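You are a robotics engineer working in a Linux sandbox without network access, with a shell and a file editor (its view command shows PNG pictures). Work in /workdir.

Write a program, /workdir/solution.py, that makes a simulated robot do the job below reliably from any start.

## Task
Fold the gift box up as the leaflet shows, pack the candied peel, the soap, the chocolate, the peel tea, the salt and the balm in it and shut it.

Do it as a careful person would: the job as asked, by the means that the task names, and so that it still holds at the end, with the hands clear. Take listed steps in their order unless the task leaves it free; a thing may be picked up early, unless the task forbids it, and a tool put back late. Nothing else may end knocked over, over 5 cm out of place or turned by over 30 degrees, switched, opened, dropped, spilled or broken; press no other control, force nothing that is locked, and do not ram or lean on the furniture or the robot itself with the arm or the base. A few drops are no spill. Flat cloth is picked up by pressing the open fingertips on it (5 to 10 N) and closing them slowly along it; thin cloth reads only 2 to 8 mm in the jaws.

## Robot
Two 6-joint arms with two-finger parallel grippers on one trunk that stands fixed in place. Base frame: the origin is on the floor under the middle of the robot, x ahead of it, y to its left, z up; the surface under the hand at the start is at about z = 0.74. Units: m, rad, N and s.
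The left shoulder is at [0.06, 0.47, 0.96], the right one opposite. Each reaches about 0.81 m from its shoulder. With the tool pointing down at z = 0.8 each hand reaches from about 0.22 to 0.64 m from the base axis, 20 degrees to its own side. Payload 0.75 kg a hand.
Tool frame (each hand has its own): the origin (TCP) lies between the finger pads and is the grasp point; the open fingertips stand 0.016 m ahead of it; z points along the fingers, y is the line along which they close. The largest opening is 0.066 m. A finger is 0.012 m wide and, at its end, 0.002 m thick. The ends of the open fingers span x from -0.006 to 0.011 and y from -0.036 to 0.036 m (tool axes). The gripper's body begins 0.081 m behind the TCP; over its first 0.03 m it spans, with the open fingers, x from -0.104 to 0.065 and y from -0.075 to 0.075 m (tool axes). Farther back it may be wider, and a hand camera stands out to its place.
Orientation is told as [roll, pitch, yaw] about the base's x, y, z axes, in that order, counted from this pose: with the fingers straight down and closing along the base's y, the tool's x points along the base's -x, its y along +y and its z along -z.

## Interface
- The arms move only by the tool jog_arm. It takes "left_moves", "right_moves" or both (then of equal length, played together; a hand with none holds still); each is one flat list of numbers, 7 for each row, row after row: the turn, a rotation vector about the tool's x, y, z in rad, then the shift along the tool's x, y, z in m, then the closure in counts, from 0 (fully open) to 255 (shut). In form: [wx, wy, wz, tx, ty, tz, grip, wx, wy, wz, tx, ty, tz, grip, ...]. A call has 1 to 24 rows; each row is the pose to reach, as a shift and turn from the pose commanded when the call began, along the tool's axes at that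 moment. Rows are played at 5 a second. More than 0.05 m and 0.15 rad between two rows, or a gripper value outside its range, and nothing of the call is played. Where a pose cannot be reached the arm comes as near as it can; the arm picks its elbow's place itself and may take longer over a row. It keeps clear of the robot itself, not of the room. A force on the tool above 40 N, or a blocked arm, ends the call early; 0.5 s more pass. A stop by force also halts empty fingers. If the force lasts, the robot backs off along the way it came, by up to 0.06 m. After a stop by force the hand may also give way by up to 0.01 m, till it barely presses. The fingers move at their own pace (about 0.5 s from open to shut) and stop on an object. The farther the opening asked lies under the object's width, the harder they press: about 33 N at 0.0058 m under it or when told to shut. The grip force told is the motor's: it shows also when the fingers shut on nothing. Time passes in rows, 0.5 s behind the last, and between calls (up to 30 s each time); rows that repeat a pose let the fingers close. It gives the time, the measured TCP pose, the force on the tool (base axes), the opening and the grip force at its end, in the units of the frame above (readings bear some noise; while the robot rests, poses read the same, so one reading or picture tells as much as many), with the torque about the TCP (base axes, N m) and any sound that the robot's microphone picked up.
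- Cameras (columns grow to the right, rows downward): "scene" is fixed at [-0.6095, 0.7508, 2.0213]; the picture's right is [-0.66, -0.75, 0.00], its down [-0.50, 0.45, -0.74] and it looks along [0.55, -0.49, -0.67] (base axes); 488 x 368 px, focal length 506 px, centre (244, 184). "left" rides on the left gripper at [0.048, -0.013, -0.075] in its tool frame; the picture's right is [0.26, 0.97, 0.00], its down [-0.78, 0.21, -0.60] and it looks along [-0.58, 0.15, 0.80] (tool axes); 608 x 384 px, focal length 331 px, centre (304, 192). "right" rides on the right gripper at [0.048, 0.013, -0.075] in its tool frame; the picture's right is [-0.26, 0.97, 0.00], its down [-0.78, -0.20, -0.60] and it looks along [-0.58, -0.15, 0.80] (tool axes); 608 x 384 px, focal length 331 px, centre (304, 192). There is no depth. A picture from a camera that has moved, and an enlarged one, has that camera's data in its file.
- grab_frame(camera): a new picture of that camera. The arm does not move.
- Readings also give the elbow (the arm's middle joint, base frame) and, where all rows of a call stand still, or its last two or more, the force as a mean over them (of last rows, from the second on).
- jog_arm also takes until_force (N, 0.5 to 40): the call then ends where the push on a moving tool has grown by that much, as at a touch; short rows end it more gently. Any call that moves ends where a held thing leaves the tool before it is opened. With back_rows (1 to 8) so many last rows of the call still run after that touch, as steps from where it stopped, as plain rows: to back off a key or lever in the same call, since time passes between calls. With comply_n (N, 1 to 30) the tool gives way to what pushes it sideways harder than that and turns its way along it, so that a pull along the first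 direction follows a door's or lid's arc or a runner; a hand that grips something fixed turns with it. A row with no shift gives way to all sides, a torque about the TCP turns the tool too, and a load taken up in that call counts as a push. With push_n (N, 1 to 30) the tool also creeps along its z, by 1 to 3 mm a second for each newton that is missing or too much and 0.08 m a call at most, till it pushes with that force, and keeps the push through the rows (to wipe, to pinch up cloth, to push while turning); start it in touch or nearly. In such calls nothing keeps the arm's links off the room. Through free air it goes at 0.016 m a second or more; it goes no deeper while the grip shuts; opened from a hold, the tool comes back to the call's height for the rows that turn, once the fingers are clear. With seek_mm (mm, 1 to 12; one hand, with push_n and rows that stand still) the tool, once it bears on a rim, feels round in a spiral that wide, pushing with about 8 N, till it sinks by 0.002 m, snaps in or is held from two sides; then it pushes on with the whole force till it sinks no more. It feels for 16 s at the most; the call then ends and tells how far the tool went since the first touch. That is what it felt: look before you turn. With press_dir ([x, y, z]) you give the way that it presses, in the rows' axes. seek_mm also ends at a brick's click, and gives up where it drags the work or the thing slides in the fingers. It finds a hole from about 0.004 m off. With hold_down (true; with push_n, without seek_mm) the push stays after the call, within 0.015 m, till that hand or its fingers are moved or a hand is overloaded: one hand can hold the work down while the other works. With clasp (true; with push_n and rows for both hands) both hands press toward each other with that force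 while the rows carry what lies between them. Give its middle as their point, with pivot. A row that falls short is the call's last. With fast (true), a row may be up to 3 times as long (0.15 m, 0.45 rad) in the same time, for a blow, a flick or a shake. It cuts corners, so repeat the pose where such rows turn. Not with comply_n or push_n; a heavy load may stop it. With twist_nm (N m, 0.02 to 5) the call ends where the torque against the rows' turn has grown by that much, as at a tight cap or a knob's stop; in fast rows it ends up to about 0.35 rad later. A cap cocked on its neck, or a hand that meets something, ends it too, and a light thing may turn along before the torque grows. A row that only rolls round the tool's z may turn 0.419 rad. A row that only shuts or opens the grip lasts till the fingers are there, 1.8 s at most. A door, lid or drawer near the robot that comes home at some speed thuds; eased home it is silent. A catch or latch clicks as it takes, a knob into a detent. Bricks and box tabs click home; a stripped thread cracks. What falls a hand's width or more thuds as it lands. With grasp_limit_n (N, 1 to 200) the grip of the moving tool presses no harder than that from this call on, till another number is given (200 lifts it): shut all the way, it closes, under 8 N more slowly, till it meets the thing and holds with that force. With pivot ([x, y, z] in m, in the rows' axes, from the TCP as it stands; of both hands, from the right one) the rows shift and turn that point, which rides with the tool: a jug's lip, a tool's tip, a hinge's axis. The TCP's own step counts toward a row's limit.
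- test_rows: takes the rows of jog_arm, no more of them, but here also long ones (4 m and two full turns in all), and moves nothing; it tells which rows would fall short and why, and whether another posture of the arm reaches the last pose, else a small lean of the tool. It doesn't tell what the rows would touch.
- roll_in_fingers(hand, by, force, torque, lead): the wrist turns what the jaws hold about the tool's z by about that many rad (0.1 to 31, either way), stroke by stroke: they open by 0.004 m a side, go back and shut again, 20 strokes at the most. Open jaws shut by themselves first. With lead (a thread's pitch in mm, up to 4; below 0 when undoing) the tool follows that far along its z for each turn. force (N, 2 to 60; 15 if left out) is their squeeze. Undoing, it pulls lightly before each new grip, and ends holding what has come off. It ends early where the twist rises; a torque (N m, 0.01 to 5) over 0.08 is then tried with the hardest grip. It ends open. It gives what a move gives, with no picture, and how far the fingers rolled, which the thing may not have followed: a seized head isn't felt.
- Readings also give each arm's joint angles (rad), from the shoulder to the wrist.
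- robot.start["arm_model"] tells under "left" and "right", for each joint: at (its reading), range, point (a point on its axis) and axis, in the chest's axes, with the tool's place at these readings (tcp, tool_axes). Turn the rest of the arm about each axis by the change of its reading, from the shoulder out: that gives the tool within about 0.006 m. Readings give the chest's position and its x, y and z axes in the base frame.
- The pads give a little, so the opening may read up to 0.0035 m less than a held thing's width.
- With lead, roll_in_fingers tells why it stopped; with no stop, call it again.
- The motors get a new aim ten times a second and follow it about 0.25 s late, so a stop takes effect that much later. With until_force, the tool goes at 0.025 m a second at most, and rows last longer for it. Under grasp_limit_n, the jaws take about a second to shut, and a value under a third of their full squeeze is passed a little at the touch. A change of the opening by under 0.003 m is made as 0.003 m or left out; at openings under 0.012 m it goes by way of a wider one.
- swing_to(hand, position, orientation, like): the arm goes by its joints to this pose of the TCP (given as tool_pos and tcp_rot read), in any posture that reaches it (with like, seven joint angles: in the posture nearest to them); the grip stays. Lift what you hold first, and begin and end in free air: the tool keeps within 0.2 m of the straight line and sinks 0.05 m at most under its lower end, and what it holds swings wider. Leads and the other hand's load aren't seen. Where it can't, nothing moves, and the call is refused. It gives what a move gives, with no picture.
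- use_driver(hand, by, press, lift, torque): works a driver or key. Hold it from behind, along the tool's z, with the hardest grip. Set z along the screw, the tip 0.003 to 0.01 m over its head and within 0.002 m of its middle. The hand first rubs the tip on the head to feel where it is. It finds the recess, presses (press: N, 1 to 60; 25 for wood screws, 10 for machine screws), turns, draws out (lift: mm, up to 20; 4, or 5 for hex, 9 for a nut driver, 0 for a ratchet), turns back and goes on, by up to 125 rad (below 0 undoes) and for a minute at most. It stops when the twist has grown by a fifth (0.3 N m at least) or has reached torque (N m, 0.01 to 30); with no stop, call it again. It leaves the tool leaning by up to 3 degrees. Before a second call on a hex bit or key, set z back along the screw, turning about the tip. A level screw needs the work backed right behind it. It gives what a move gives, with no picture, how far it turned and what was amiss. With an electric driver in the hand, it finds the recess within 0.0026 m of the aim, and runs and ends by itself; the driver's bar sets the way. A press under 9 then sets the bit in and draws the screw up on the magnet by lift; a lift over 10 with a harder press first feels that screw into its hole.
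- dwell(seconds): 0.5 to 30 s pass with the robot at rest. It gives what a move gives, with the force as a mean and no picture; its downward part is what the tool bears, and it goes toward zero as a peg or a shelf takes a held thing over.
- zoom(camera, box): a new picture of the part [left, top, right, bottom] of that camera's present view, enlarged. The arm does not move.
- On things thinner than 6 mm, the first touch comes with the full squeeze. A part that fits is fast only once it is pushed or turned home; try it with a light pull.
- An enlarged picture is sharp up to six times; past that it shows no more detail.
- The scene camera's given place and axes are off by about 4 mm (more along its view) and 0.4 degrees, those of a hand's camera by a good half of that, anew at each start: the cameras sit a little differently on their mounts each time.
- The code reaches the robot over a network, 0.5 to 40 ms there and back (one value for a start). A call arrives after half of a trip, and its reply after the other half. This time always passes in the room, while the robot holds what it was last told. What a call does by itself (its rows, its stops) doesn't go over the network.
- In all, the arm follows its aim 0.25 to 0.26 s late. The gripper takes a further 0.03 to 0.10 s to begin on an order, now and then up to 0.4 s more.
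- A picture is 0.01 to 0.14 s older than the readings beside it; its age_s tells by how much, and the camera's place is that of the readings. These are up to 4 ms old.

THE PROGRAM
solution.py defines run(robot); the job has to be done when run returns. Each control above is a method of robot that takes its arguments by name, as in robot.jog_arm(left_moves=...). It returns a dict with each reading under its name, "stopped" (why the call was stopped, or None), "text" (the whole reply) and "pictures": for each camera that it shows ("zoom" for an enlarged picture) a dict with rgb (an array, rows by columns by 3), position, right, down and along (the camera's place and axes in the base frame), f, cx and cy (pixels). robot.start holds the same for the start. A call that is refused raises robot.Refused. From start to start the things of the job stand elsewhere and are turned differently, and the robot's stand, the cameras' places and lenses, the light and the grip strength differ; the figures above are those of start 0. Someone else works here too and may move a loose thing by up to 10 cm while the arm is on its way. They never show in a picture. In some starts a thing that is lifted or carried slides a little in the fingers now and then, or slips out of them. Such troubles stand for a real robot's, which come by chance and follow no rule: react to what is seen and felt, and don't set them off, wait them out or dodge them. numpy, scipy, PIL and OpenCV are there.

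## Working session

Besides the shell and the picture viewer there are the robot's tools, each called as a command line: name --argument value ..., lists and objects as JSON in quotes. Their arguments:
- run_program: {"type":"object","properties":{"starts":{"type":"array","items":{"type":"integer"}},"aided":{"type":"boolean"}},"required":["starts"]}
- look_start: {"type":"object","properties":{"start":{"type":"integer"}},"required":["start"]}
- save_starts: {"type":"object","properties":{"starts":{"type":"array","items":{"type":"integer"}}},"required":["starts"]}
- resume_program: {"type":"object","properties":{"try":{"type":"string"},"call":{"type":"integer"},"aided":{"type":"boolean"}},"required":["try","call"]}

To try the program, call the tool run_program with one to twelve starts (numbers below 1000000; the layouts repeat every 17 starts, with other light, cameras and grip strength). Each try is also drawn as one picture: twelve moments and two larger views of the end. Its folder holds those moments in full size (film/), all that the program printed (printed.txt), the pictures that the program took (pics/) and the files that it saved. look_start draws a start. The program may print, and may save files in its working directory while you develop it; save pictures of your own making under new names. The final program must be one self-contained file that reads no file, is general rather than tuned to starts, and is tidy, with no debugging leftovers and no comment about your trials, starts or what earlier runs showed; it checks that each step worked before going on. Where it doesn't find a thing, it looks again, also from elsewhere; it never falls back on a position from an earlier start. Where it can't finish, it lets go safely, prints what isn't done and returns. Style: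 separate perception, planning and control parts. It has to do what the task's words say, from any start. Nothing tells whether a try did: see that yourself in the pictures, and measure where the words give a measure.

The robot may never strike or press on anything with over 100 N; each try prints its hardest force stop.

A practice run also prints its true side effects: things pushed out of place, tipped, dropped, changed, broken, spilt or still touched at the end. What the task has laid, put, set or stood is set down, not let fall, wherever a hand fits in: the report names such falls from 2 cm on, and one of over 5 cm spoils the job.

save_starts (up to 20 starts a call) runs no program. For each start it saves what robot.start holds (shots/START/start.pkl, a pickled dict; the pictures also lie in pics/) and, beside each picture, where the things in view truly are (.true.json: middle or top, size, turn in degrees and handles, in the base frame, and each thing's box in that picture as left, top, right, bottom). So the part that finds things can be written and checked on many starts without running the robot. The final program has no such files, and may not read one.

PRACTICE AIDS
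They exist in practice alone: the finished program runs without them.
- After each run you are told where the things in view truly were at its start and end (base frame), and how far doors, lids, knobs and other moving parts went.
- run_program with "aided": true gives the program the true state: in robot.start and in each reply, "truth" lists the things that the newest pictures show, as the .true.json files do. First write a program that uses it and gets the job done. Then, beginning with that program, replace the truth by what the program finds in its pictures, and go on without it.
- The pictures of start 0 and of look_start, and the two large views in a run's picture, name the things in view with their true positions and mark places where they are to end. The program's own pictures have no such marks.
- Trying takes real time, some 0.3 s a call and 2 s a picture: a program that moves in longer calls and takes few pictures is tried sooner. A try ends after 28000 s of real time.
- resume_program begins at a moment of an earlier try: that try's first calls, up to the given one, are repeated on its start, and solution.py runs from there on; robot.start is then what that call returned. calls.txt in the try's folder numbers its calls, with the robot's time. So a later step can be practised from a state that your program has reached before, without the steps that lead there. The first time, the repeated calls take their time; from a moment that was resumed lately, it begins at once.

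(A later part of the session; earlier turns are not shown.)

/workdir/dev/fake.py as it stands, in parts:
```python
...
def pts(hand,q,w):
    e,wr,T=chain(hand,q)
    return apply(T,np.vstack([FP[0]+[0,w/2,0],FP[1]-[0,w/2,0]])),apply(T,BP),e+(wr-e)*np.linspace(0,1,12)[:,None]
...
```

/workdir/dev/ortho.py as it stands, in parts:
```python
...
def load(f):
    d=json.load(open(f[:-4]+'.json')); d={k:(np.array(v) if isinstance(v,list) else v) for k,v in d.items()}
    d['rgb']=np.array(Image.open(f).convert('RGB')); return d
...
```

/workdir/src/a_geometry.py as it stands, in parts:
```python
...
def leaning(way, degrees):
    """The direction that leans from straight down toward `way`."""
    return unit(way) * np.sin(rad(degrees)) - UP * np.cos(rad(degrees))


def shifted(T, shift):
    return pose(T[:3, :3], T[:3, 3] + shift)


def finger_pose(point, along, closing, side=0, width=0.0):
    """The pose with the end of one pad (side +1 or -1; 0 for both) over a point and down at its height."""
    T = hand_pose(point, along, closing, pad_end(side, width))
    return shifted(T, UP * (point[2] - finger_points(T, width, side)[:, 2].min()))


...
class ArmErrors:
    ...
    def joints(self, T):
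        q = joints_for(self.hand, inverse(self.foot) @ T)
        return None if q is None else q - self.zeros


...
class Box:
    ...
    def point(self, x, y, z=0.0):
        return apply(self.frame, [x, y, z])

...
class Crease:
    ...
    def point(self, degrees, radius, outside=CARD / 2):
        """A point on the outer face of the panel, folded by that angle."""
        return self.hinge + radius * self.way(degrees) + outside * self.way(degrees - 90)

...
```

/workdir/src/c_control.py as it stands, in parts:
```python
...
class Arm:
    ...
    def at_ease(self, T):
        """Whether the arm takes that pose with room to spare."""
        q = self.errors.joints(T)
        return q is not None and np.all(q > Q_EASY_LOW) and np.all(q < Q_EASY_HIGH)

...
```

resume_program --try "040_start11" --call 623 --aided true

```text
start 11: the program ran to its end; ended at 994 s after 42 calls; force stops 0; side effects: gift box is still touched; picture: runs/041_start11/film.png
truly, at the start (base frame, m): gift box middle [0.399, 0.06, 0.741], turned 14.0 degrees; candied peel middle [0.353, -0.23, 0.749], turned -71.0 degrees; gift box inside top [0.398, 0.061, 0.743], turned 14.0 degrees; soap middle [0.479, -0.242, 0.749], turned -123.0 degrees; chocolate middle [0.572, -0.156, 0.748], turned -77.0 degrees; peel tea middle [0.299, -0.372, 0.749], turned -97.0 degrees; salt middle [0.419, -0.365, 0.749], turned -114.0 degrees; balm middle [0.607, -0.331, 0.748], turned -76.0 degrees; gift box left side middle [0.278, 0.029, 0.741], turned to 0.0 degrees (shut 90.0, open 0.0); gift box left front ear middle [0.305, -0.075, 0.741], turned to -0.0 degrees (shut 90.0, open 0.0); gift box left back ear middle [0.252, 0.133, 0.741], turned to 0.0 degrees (shut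 90.0, open 0.0); gift box front wall middle [0.426, -0.046, 0.741], turned to -0.0 degrees (shut 90.0, open 0.0); gift box wall top middle [0.433, -0.076, 0.741], turned to -0.0 degrees (shut 90.0, open 0.0); gift box back wall middle [0.372, 0.166, 0.741], turned to -0.0 degrees (shut 90.0, open 0.0); gift box inner wall middle [0.441, -0.106, 0.741], turned to -0.0 degrees (shut 90.0, open 0.0); gift box left lid wing middle [0.236, 0.242, 0.741], turned to 0.0 degrees (shut 90.0, open 0.0)
truly, at the end (base frame, m): gift box middle [0.367, 0.04, 0.741], turned 4.0 degrees; candied peel middle [0.353, -0.23, 0.749], turned -71.0 degrees; gift box inside top [0.367, 0.042, 0.743], turned 4.0 degrees; soap middle [0.479, -0.242, 0.749], turned -123.0 degrees; chocolate middle [0.572, -0.156, 0.748], turned -77.0 degrees; salt middle [0.419, -0.365, 0.749], turned -114.0 degrees; balm middle [0.607, -0.331, 0.748], turned -76.0 degrees; gift box back wall middle [0.359, 0.149, 0.742], turned to 0.0 degrees (shut 90.0, open 0.0); gift box right back ear middle [0.434, 0.131, 0.774], turned to 75.1 degrees (shut 90.0, open 0.0); gift box left back ear middle [0.288, 0.12, 0.773], turned to 75.6 degrees (shut 90.0, open 0.0); gift box right side middle [0.468, 0.048, 0.769], turned to 79.1 degrees (shut 90.0, open 0.0); gift box left side middle [0.266, 0.032, 0.769], turned to 80.4 degrees (shut 90.0, open 0.0); gift box inner wall middle [0.374, -0.054, 0.812], turned to 28.3 degrees (shut 90.0, open 0.0); gift box wall top middle [0.375, -0.073, 0.789], turned to 50.7 degrees (shut 90.0, open 0.0); gift box left front ear middle [0.301, -0.048, 0.773], turned to 80.5 degrees (shut 90.0, open 0.0); gift box front wall middle [0.374, -0.058, 0.764], turned to 53.4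 degrees (shut 90.0, open 0.0)
truly, parts that move: gift box left side turns from 90 (shut) to 0 (open) degrees: 0 at the start, 0 to 80.4 on the way, 80.4 at the end; gift box left front ear turns from 90 (shut) to 0 (open) degrees: -0 at the start, -0 to 124.3 on the way, 80.5 at the end; gift box left back ear turns from 90 (shut) to 0 (open) degrees: 0 at the start, 0 to 75.6 on the way, 75.6 at the end; gift box front wall turns from 90 (shut) to 0 (open) degrees: -0 at the start, -0 to 94 on the way, 53.4 at the end; gift box wall top turns from 90 (shut) to 0 (open) degrees: -0 at the start, -0 to 65 on the way, 50.7 at the end; gift box back wall turns from 90 (shut) to 0 (open) degrees: -0 at the start, -0 to 0.1 on the way, 0 at the end; gift box inner wall turns from 90 (shut) to 0 (open) degrees: -0 at the start, -0 to 45.7 on the way, 28.3 at the end; gift box left lid wing turns from 90 (shut) to 0 (open) degrees: 0 at the start, 0 to 0 on the way, 0 at the end
[636] seen: (366.0,37.5,3.9) RS=76 LS=76 RBE=77 LBE=76 RFE=80 LFE=80 FW=42 WT=47 IW=20 sh=0.88 | box [0.366, 0.039, 0.741] y4 t0 RS=74.9 LS=75.9 RBE=75.1 LBE=75.6 LFE=79.4 FW=42 WT=50.2 IW=21
CKPT held 636
[640]   ready: w=65.9 sq=0 F=6 e=[ 0.6 -1.7 -0.1] | box [0.366, 0.039, 0.741] y4 t0 RS=74.9 RBE=75.1 LBE=75.6 RFE=77.9 LFE=79.4 FW=42 WT=50.2 IW=21.1
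[642]   formed (40, 50, 21): w=65.9 sq=0 F=7 e=[ 3.  -0.9 -0.3] | box [0.366, 0.039, 0.741] y4 t0 RS=74.9 RBE=75.1 LBE=75.6 RFE=77.9 LFE=79.4 FW=42 WT=50.2 IW=21.1
[644]   formed (68, 62, 26): w=65.9 sq=0 F=8 e=[ 2.3 -0.9  1.4] | box [0.366, 0.039, 0.741] y4 t0 RS=73.8 RBE=75.1 LBE=75.6 RFE=83.5 LFE=82.7 FW=68.4 WT=56.5 IW=28.5
[646]   formed (84, 74, 32): w=53.8 sq=1 F=11 e=[2.  5.7 8.5] | box [0.366, 0.039, 0.741] y4 t0 RS=78.6 RBE=75.1 LBE=75.6 RFE=119.6 LFE=116.9 FW=90.9 WT=54.1 IW=29.1
[648]   formed (86, 85, 42): w=40.5 sq=1 F=20 e=[ 2.  10.  17.8] | box [0.366, 0.039, 0.741] y4 t0 RS=81 RBE=75.1 LBE=75.6 RFE=125.3 LFE=122.4 FW=94 WT=53.6 IW=30.7
[650]   formed (88, 90, 55): w=35.9 sq=19 F=30 e=[ 2.2 10.1 23.9] | box [0.366, 0.04, 0.741] y4 t0 RS=81.6 RBE=75.1 LBE=75.6 RFE=124.8 LFE=121.8 FW=93.7 WT=46.3 IW=41.7
[652]   formed (89, 90, 70): w=34.0 sq=20 F=33 e=[ 2.1 11.7 28.7] | box [0.367, 0.04, 0.741] y4 t0 RS=82.1 RBE=75.1 LBE=75.6 RFE=124.8 LFE=122 FW=93.5 WT=45.5 IW=44
[654]   formed (90, 85, 85): w=31.9 sq=24 F=31 e=[ 2.1 14.2 31.4] | box [0.367, 0.04, 0.741] y4 t0 RS=82.8 RBE=75.1 LBE=75.6 RFE=125.2 LFE=122.4 FW=93.5 WT=45 IW=45.7
[656]   formed (90, 82, 98): w=9.5 sq=0 F=27 e=[ 3.2 17.8 34.4] | box [0.367, 0.04, 0.741] y4 t0 RS=83.6 RBE=75.1 LBE=75.6 RFE=126.1 LFE=124.3 FW=93 WT=62.7 IW=24.1
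[659]   squeezed: w=0.0 sq=17 F=25 e=[ 2.8 21.1 33.5] | box [0.367, 0.04, 0.741] y4 t0 RS=86.6 RBE=75.1 LBE=75.6 RFE=126 LFE=123.8 FW=91.6 WT=64.8 IW=27.9
CKPT sq 659
   cheat right side 88 79.1
   cheat left side 88 80.4
   cheat inner wall 90 28.3
   cheat wall top 90 50.7
   cheat left front ear 90 80.5
   cheat front wall 90 53.4
[665] roll: (374.8,9.9,4.0) RS=79 LS=80 RBE=77 LBE=76 RFE=90 LFE=80 FW=53 WT=51 IW=28 sh=0.76 | box [0.367, 0.04, 0.741] y4 t0 RS=79.1 LS=80.4 RBE=75.1 LBE=75.6 LFE=80.5 FW=53.4 WT=50.7 IW=28.3
```

```bash
cd /workdir
cat > /tmp/t.py <<'E'
import sys; sys.path.insert(0,'/workdir/dev')
from fake import *
n,S=pickle.load(open('/workdir/runs/032_start11/sq.pkl','rb')); B=S['B']; box=Box([0.371,0.044,0.03],S['box'].angles)
R=B.arms['right']; L=B.arms['left']
for dx in (0.05,0.07):
 PR=np.vstack(pts('right',R.joints(shifted(R.tool,vec(dx,0,0))),R.width)[:2]); tree=cKDTree(PR)
 out=[]
 for X in (-0.07,):
  for az in range(-90,31,15):
   for lean in (10,15,20,25,30,35):
    for roll in range(0,360,15):
      T=finger_pose(box.point(X,-0.076,0.06),leaning(vec(np.cos(rad(az)),np.sin(rad(az)),0),lean),vec(np.cos(rad(roll)),np.sin(rad(roll)),0))
      if not L.at_ease(T) or abs(T[2,0])>0.3 or abs(T[1,0])<0.7: continue
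      P=pts('left',L.joints(T),0); A=np.vstack(P[:2])
      out.append((round(min(tree.query(A)[0].min(),np.maximum(A[:,0]-0.183,A[:,2]-0.835).min())*1000),X,az,lean,roll,np.round(L.joints(T),1),np.round(T[:3,0],2)))
 for o in sorted(out,key=lambda o:-o[0])[:6]: print(dx,o)
E
python3 /tmp/t.py
```

```text
0.05 (32, -0.07, -15, 20, 345, array([ 1.2,  0.8,  1.3, -0.4,  0.9, -0.4]), array([ 0.3,  1. , -0. ]))
0.05 (32, -0.07, 0, 20, 345, array([ 1.3,  0.8,  1.2, -0.4,  1.1, -0.5]), array([0.3, 1. , 0.1]))
0.05 (32, -0.07, 15, 20, 0, array([ 1.3,  0.9,  1. , -0.4,  1.2, -0.2]), array([0. , 1. , 0.1]))
0.05 (32, -0.07, 15, 20, 345, array([ 1.3,  0.9,  1. , -0.4,  1.2, -0.5]), array([0.2, 0.9, 0.2]))
0.05 (32, -0.07, 30, 20, 165, array([ 1.3,  0.9,  0.9, -0.4,  1.4,  2.6]), array([-0.2, -0.9, -0.2]))
0.05 (31, -0.07, -15, 20, 30, array([ 1.2,  0.8,  1.3, -0.4,  0.9,  0.4]), array([-0.5,  0.8, -0.2]))
0.07 (40, -0.07, 0, 15, 0, array([ 1.2,  0.8,  1.1, -0.3,  1.1, -0.3]), array([-0.,  1.,  0.]))
0.07 (40, -0.07, 0, 15, 345, array([ 1.2,  0.8,  1.1, -0.3,  1.1, -0.5]), array([0.3, 1. , 0.1]))
0.07 (40, -0.07, 15, 15, 0, array([ 1.2,  0.9,  1. , -0.3,  1.2, -0.3]), array([0. , 1. , 0.1]))
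0.07 (39, -0.07, -15, 15, 330, array([ 1.2,  0.8,  1.2, -0.3,  1. , -0.8]), array([0.5, 0.9, 0.1]))
0.07 (39, -0.07, 15, 15, 345, array([ 1.2,  0.9,  1. , -0.3,  1.2, -0.6]), array([0.3, 1. , 0.1]))
0.07 (39, -0.07, 30, 15, 165, array([ 1.2,  0.9,  0.9, -0.3,  1.3,  2.6]), array([-0.2, -0.9, -0.2]))
```

```bash
cd /workdir && wc -l src/*.py dev/*.py solution.py && cat solution.py
```

```text
  333 src/a_geometry.py
  356 src/b_perception.py
  239 src/c_control.py
  337 src/d_planning.py
   17 dev/an3.py
   32 dev/an_cal.py
   25 dev/an_cal2.py
   13 dev/an_k.py
   24 dev/an_sag.py
   41 dev/an_tip.py
   18 dev/an_top.py
   41 dev/an_views.py
   71 dev/box.py
   72 dev/dv.py
   47 dev/fake.py
   77 dev/fit.py
   37 dev/kin.py
    5 dev/load.py
   15 dev/mont.py
    8 dev/ortho.py
    8 dev/t1.py
   16 dev/t2.py
   25 dev/t_cal.py
   39 dev/x_lift.py
   10 solution.py
 1906 total
import sys; sys.path.insert(0,'/workdir/dev')
from dv import *
def run(robot):
    J=again('040_start11/top',robot); J.watch='right'; J.cheat=True
    J.press('left',0,0.04,16,35); J.drag_to(vec(0.37,0.045,J.box.place[2]),['left'])
    J.survey('right',0,-0.08); J.note('seen'); save('held',J)
    st=[(40,50,21,0.028,0.03,0.015),(40,50,21,0.028,0.03,0),(68,62,26,0.028,0.02,0),(84,74,32,0.028,0.012,0),(86,85,42,0.028,0.006,0),(88,90,55,0.028,0.002,0),(89,90,70,0.029,0,0),(90,85,85,0.030,0,0),(90,82,98,0.031,0,0)]
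    J.roll_front_wall(st); save('sq',J)
    J.move("right", [Step(push=0)]); J.let_go("right", 0.04)
    J.survey('right',0,-0.05); J.note('roll')
```

```bash
cd /workdir && cat src/a_geometry.py
```

```text
"""Folds the gift box, packs the six gifts in it and shuts it."""

import re

import cv2
import numpy as np
from scipy.optimize import least_squares
from scipy.spatial.transform import Rotation

# ======================================================================
# Geometry
# ======================================================================

UP = np.array([0.0, 0.0, 1.0])
DOWN_POSE = np.diag([-1.0, 1.0, -1.0])
HANDS = ("left", "right")
OTHER = {"left": "right", "right": "left"}
TABLE = 0.74
rad = np.radians


class Failed(Exception):
    """A step that could not be done."""


def vec(*values):
    return np.array(values, float)


def unit(v):
    v = np.asarray(v, float)
    return v / np.linalg.norm(v)


def wrap(angle):
    return (angle + np.pi) % (2 * np.pi) - np.pi


def turn(rotvec):
    return cv2.Rodrigues(np.asarray(rotvec, float))[0]


def turn_of(R):
    return Rotation.from_matrix(R).as_rotvec()


def pose(R=np.eye(3), p=(0, 0, 0)):
    T = np.eye(4)
    T[:3, :3] = R
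    T[:3, 3] = p
    return T


def inverse(T):
    return pose(T[:3, :3].T, -T[:3, :3].T @ T[:3, 3])


def apply(T, points):
    return np.asarray(points, float) @ T[:3, :3].T + T[:3, 3]


def twist(x):
    """Pose from a rotation vector and a shift."""
    return pose(turn(x[:3]), x[3:6])


def twist_of(T):
    return np.r_[turn_of(T[:3, :3]), T[:3, 3]]


def blend(A, B, t):
    R = A[:3, :3] @ turn(t * turn_of(A[:3, :3].T @ B[:3, :3]))
    return pose(R, (1 - t) * A[:3, 3] + t * B[:3, 3])


def on_table(x, y, yaw, height=0.0):
    return pose(turn([0, 0, yaw]), [x, y, TABLE + height])


# ======================================================================
# The robot's shape
# ======================================================================

SHOULDER = {"left": vec(0.06, 0.47, 0.96), "right": vec(0.06, -0.47, 0.96)}
MIRROR = {"left": -1.0, "right": 1.0}
UPPER_ARM, FOREARM, WRIST, CRANK = 0.3059, 0.2999, 0.1997, 0.196
Q_LOW = vec(-3.05, -1.81, 0.04, -3.05, -1.83, -3.05)
Q_HIGH = vec(3.05, 1.22, 3.10, 3.05, 2.19, 3.05)
OPEN = 0.066
TIP = vec(0.004, 0.0, 0.016)
FLARE = 0.096
FINGER = np.array([
    (0.0089, 0.0, 0.016), (-0.0007, 0.0, 0.016), (0.0089, 0.002, 0.016), (-0.0007, 0.002, 0.016),
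    (0.0195, 0.005, -0.035), (0.0195, 0.023, -0.035), (0.031, 0.006, -0.050), (0.031, 0.029, -0.050),
    (-0.027, 0.007, -0.058), (-0.027, 0.030, -0.058), (0.033, 0.007, -0.060), (0.033, 0.030, -0.060),
    (0.022, 0.009, -0.081), (0.022, 0.028, -0.081), (-0.022, 0.009, -0.081), (-0.022, 0.028, -0.081)])


def finger_hulls(width):
    """Corner points of the two fingers in the tool frame."""
    return [(FINGER + [0, width / 2, 0]) * [1, side, 1] for side in (1, -1)]


def finger_points(T, width, side=0):
    """Corner points of one finger (side +1 or -1) or of both, with the tool at T."""
    return apply(T, np.vstack([hull for s, hull in zip((1, -1), finger_hulls(width)) if s != -side]))


def pad_end(side, width):
    """The middle of a pad's end in the tool frame; side 0 for the middle between both."""
    return TIP + [0, side * width / 2, 0]


def block(low, high):
    return np.array([[x, y, z] for x in (low[0], high[0]) for y in (low[1], high[1]) for z in (low[2], high[2])])


def hand_hulls(width):
    """Convex parts that cover a hand, in the tool frame."""
    return finger_hulls(width) + [block((-0.035, -0.075, -0.13), (0.035, 0.075, -0.081)),
                                  block((-0.104, -0.025, -0.14), (-0.03, 0.025, -0.081)),
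                                  block((0.03, -0.035, -0.11), (0.068, 0.035, -0.065)),
                                  block((-0.04, -0.045, -0.23), (0.04, 0.045, -0.11))]


def hand_pose(point, along, closing, local=TIP):
    """The tool pose that points `along`, closes as nearly as can be along `closing`, and has `local` at `point`."""
    z = unit(along)
    y = unit(closing - np.dot(closing, z) * z)
    R = np.column_stack([np.cross(y, z), y, z])
    return pose(R, point - R @ local)


def leaning(way, degrees):
    """The direction that leans from straight down toward `way`."""
    return unit(way) * np.sin(rad(degrees)) - UP * np.cos(rad(degrees))


def shifted(T, shift):
    return pose(T[:3, :3], T[:3, 3] + shift)


def finger_pose(point, along, closing, side=0, width=0.0):
    """The pose with the end of one pad (side +1 or -1; 0 for both) over a point and down at its height."""
    T = hand_pose(point, along, closing, pad_end(side, width))
    return shifted(T, UP * (point[2] - finger_points(T, width, side)[:, 2].min()))


def chain(hand, q):
    """Elbow, wrist and tool pose at the joint angles q."""
    s = MIRROR[hand]
    waist = turn([0, 0, s * q[0]])
    elbow = SHOULDER[hand] + waist @ vec(np.sin(q[1] + CRANK), 0, np.cos(q[1] + CRANK)) * UPPER_ARM
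    forearm = waist @ turn([0, q[1] + q[2], 0])
    wrist = elbow + forearm[:, 2] * FOREARM
    R = forearm @ turn([0, 0, s * q[3]]) @ turn([0, q[4], 0]) @ turn([0, 0, s * q[5]])
    return elbow, wrist, pose(R, wrist + WRIST * R[:, 2])


def forward(hand, q):
    return chain(hand, q)[2]


def joint_loads(hand, q, point, force):
    """The torques with which the joints exert that force at that point."""
    s = MIRROR[hand]
    elbow, wrist, tool = chain(hand, q)
    across = turn([0, 0, s * q[0]])[:, 1]
    forearm = unit(wrist - elbow)
    axes = [s * UP, across, across, s * forearm, turn(s * q[3] * forearm) @ across, s * tool[:3, 2]]
    hubs = [SHOULDER[hand], SHOULDER[hand], elbow, wrist, wrist, wrist]
    return np.array([axis @ np.cross(point - hub, force) for axis, hub in zip(axes, hubs)])


def joints_for(hand, T):
    """Joint angles that give the tool pose T, or None where the arm is too short."""
    w = T[:3, 3] - WRIST * T[:3, 2] - SHOULDER[hand]
    azimuth, out = np.arctan2(w[1], w[0]), np.hypot(w[0], w[1])
    cos_bend = (w @ w - UPPER_ARM ** 2 - FOREARM ** 2) / (2 * UPPER_ARM * FOREARM)
    if abs(cos_bend) >= 1:
        return None
    bend = np.arccos(cos_bend)
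    upper = np.arctan2(out, w[2]) - np.arctan2(FOREARM * np.sin(bend), UPPER_ARM + FOREARM * cos_bend)
    M = (turn([0, 0, azimuth]) @ turn([0, upper + bend, 0])).T @ T[:3, :3]
    s = MIRROR[hand]
    return vec(s * azimuth, upper - CRANK, bend + CRANK, s * np.arctan2(M[1, 2], M[0, 2]),
               np.arccos(np.clip(M[2, 2], -1, 1)), s * np.arctan2(M[2, 1], -M[2, 0]))


class ArmErrors:
    """How an arm truly stands, against its readings: joint zeros, foot and camera mount."""

    SPREAD = np.r_[0.03, 0.012, 0.012, 0.06, 0.035, 0.06, [0.006] * 2, [0.005] * 3, [0.004] * 3, [0.003] * 3]

    def __init__(self, hand, values=None):
        self.hand = hand
        self.values = np.zeros(len(self.SPREAD)) if values is None else values
        v = self.values
        self.zeros = v[:6]
        tilt = turn([v[6], v[7], 0])
        self.foot = pose(tilt, SHOULDER[hand] - tilt @ SHOULDER[hand] + v[8:11])
        self.mount_turn = turn(v[11:14])
        self.mount_shift = v[14:17]

    def tool(self, q, read):
        return self.foot @ forward(self.hand, q + self.zeros) @ inverse(forward(self.hand, q)) @ read

    def mount(self, told):
        return pose(self.mount_turn @ told[:3, :3], told[:3, 3] + self.mount_shift)

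    def joints(self, T):
        q = joints_for(self.hand, inverse(self.foot) @ T)
        return None if q is None else q - self.zeros


# ======================================================================
# The box's shape: X across, Y from the front wall to the lid, origin in the floor's middle
# ======================================================================

CARD = 0.0028
HALF_X, HALF_Y, WALL = 0.0965, 0.0815, 0.055
FOLDING_PLACE = vec(0.39, 0.19, 0.0)


def _mirrored(outline):
    return [(-x, y) for x, y in outline[::-1]]


def _flipped(outline):
    return [(x, -y) for x, y in outline[::-1]]


def _both(half):
    return half + _mirrored(half)


_SIDE = [(0.0965, -0.0786), (0.1512, -0.0786), (0.1512, 0.0786), (0.0965, 0.0786)]
_EAR = [(0.0994, 0.0786), (0.1494, 0.0786), (0.1494, 0.118), (0.1394, 0.1378), (0.0994, 0.1378)]
_WING = [(0.0918, 0.1428), (0.101, 0.1444), (0.1102, 0.1504), (0.1206, 0.1612), (0.1302, 0.1756),
         (0.1388, 0.1944), (0.1388, 0.264), (0.0918, 0.2822)]
_INNER = [(0.0358, -0.1956), (0.0375, -0.1988), (0.068, -0.1988), (0.0698, -0.1956), (0.0907, -0.1956),
          (0.0936, -0.1432)]

# name: (parent, a point of the crease, its axis, outline)
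PANELS = {
    "floor": (None, (0, 0), (1, 0), _both([(0.0965, -0.0815), (0.0965, 0.0815)])),
    "right side": ("floor", (0.0965, 0), (0, -1), _SIDE),
    "left side": ("floor", (-0.0965, 0), (0, 1), _mirrored(_SIDE)),
    "right back ear": ("right side", (0.1244, 0.0786), (1, 0), _EAR),
    "left back ear": ("left side", (-0.1244, 0.0786), (1, 0), _mirrored(_EAR)),
    "right front ear": ("right side", (0.1244, -0.0786), (-1, 0), _flipped(_EAR)),
    "left front ear": ("left side", (-0.1244, -0.0786), (-1, 0), _flipped(_mirrored(_EAR))),
    "front wall": ("floor", (0, -0.0815), (-1, 0), _both([(0.0978, -0.1376), (0.0978, -0.0815)])),
    "wall top": ("front wall", (0, -0.1368), (-1, 0), _both([(0.094, -0.1432), (0.094, -0.1376)])),
    "inner wall": ("wall top", (0, -0.1432), (-1, 0), _both(_INNER)),
    "back wall": ("floor", (0, 0.0815), (1, 0), _both([(0.0963, 0.0815), (0.0963, 0.1368)])),
    "lid": ("back wall", (0, 0.1368), (1, 0), _both([(0.0922, 0.1368), (0.0922, 0.289)])),
    "right lid wing": ("lid", (0.0918, 0.2128), (0, -1), _WING),
    "left lid wing": ("lid", (-0.0918, 0.2128), (0, 1), _mirrored(_WING)),
    "lid flap": ("lid", (0, 0.289), (1, 0), _both([(0.087, 0.289), (0.0752, 0.3352)])),
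}
NAMES = list(PANELS)
OUTLINES = {name: np.array([(x, y, 0.0) for x, y in PANELS[name][3]]) for name in NAMES}


class Box:
    """Where the box lies and how far each crease is folded."""

    def __init__(self, place, angles=None):
        self.place = np.array(place, float)
        self.angles = dict.fromkeys(NAMES[1:], 0.0)
        self.angles.update(angles or {})

    @property
    def frame(self):
        return on_table(*self.place, CARD / 2)

    def folded(self, angles):
        return Box(self.place, {**self.angles, **angles})

    def frames(self):
        """For each panel, the pose that takes its points on the flat blank to the room."""
        frames = {"floor": self.frame}
        for name in NAMES[1:]:
            parent, point, axis, _ = PANELS[name]
            R, h = turn(vec(*axis, 0) * self.angles[name]), vec(*point, 0)
            frames[name] = frames[parent] @ pose(R, h - R @ h)
        return frames

    def point(self, x, y, z=0.0):
        return apply(self.frame, [x, y, z])

    def way(self, x, y, z=0.0):
        return self.frame[:3, :3] @ vec(x, y, z)


class Crease:
    """A crease of the box in the room: `out` runs over its unfolded panel, which folds toward `up`."""

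    def __init__(self, box, name, at=0.0):
        parent, point, axis, _ = PANELS[name]
        frame = box.frames()[parent]
        self.hinge = apply(frame, vec(*point, 0) + at * abs(vec(*axis, 0)))
        self.axis, self.up = frame[:3, :3] @ vec(*axis, 0), frame[:3, 2]
        self.out = np.cross(self.up, self.axis)
        self.fold = np.degrees(box.angles[name])

    def way(self, degrees):
        return self.out * np.cos(rad(degrees)) + self.up * np.sin(rad(degrees))

    def point(self, degrees, radius, outside=CARD / 2):
        """A point on the outer face of the panel, folded by that angle."""
        return self.hinge + radius * self.way(degrees) + outside * self.way(degrees - 90)

    def angle_of(self, point):
        """The fold at which the panel's outer face touches that point."""
        x, y = (point - self.hinge) @ self.out, (point - self.hinge) @ self.up
        return np.degrees(np.arctan2(y, x) + CARD / 2 / np.hypot(x, y)) % 360


def rest_after(degrees):
    """The fold that a crease keeps once it was held at that angle."""
    return 0.62 * (degrees - 8.5)


class Grip:
    """A hold on a panel by its faces: at a point of the flat blank, with the fingers pointing `along` it."""

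    def __init__(self, name, point, along, side):
        self.name, self.local = name, hand_pose(vec(*point), vec(*along, 0), side * UP)

    def on(self, box):
        return box.frames()[self.name] @ self.local
```

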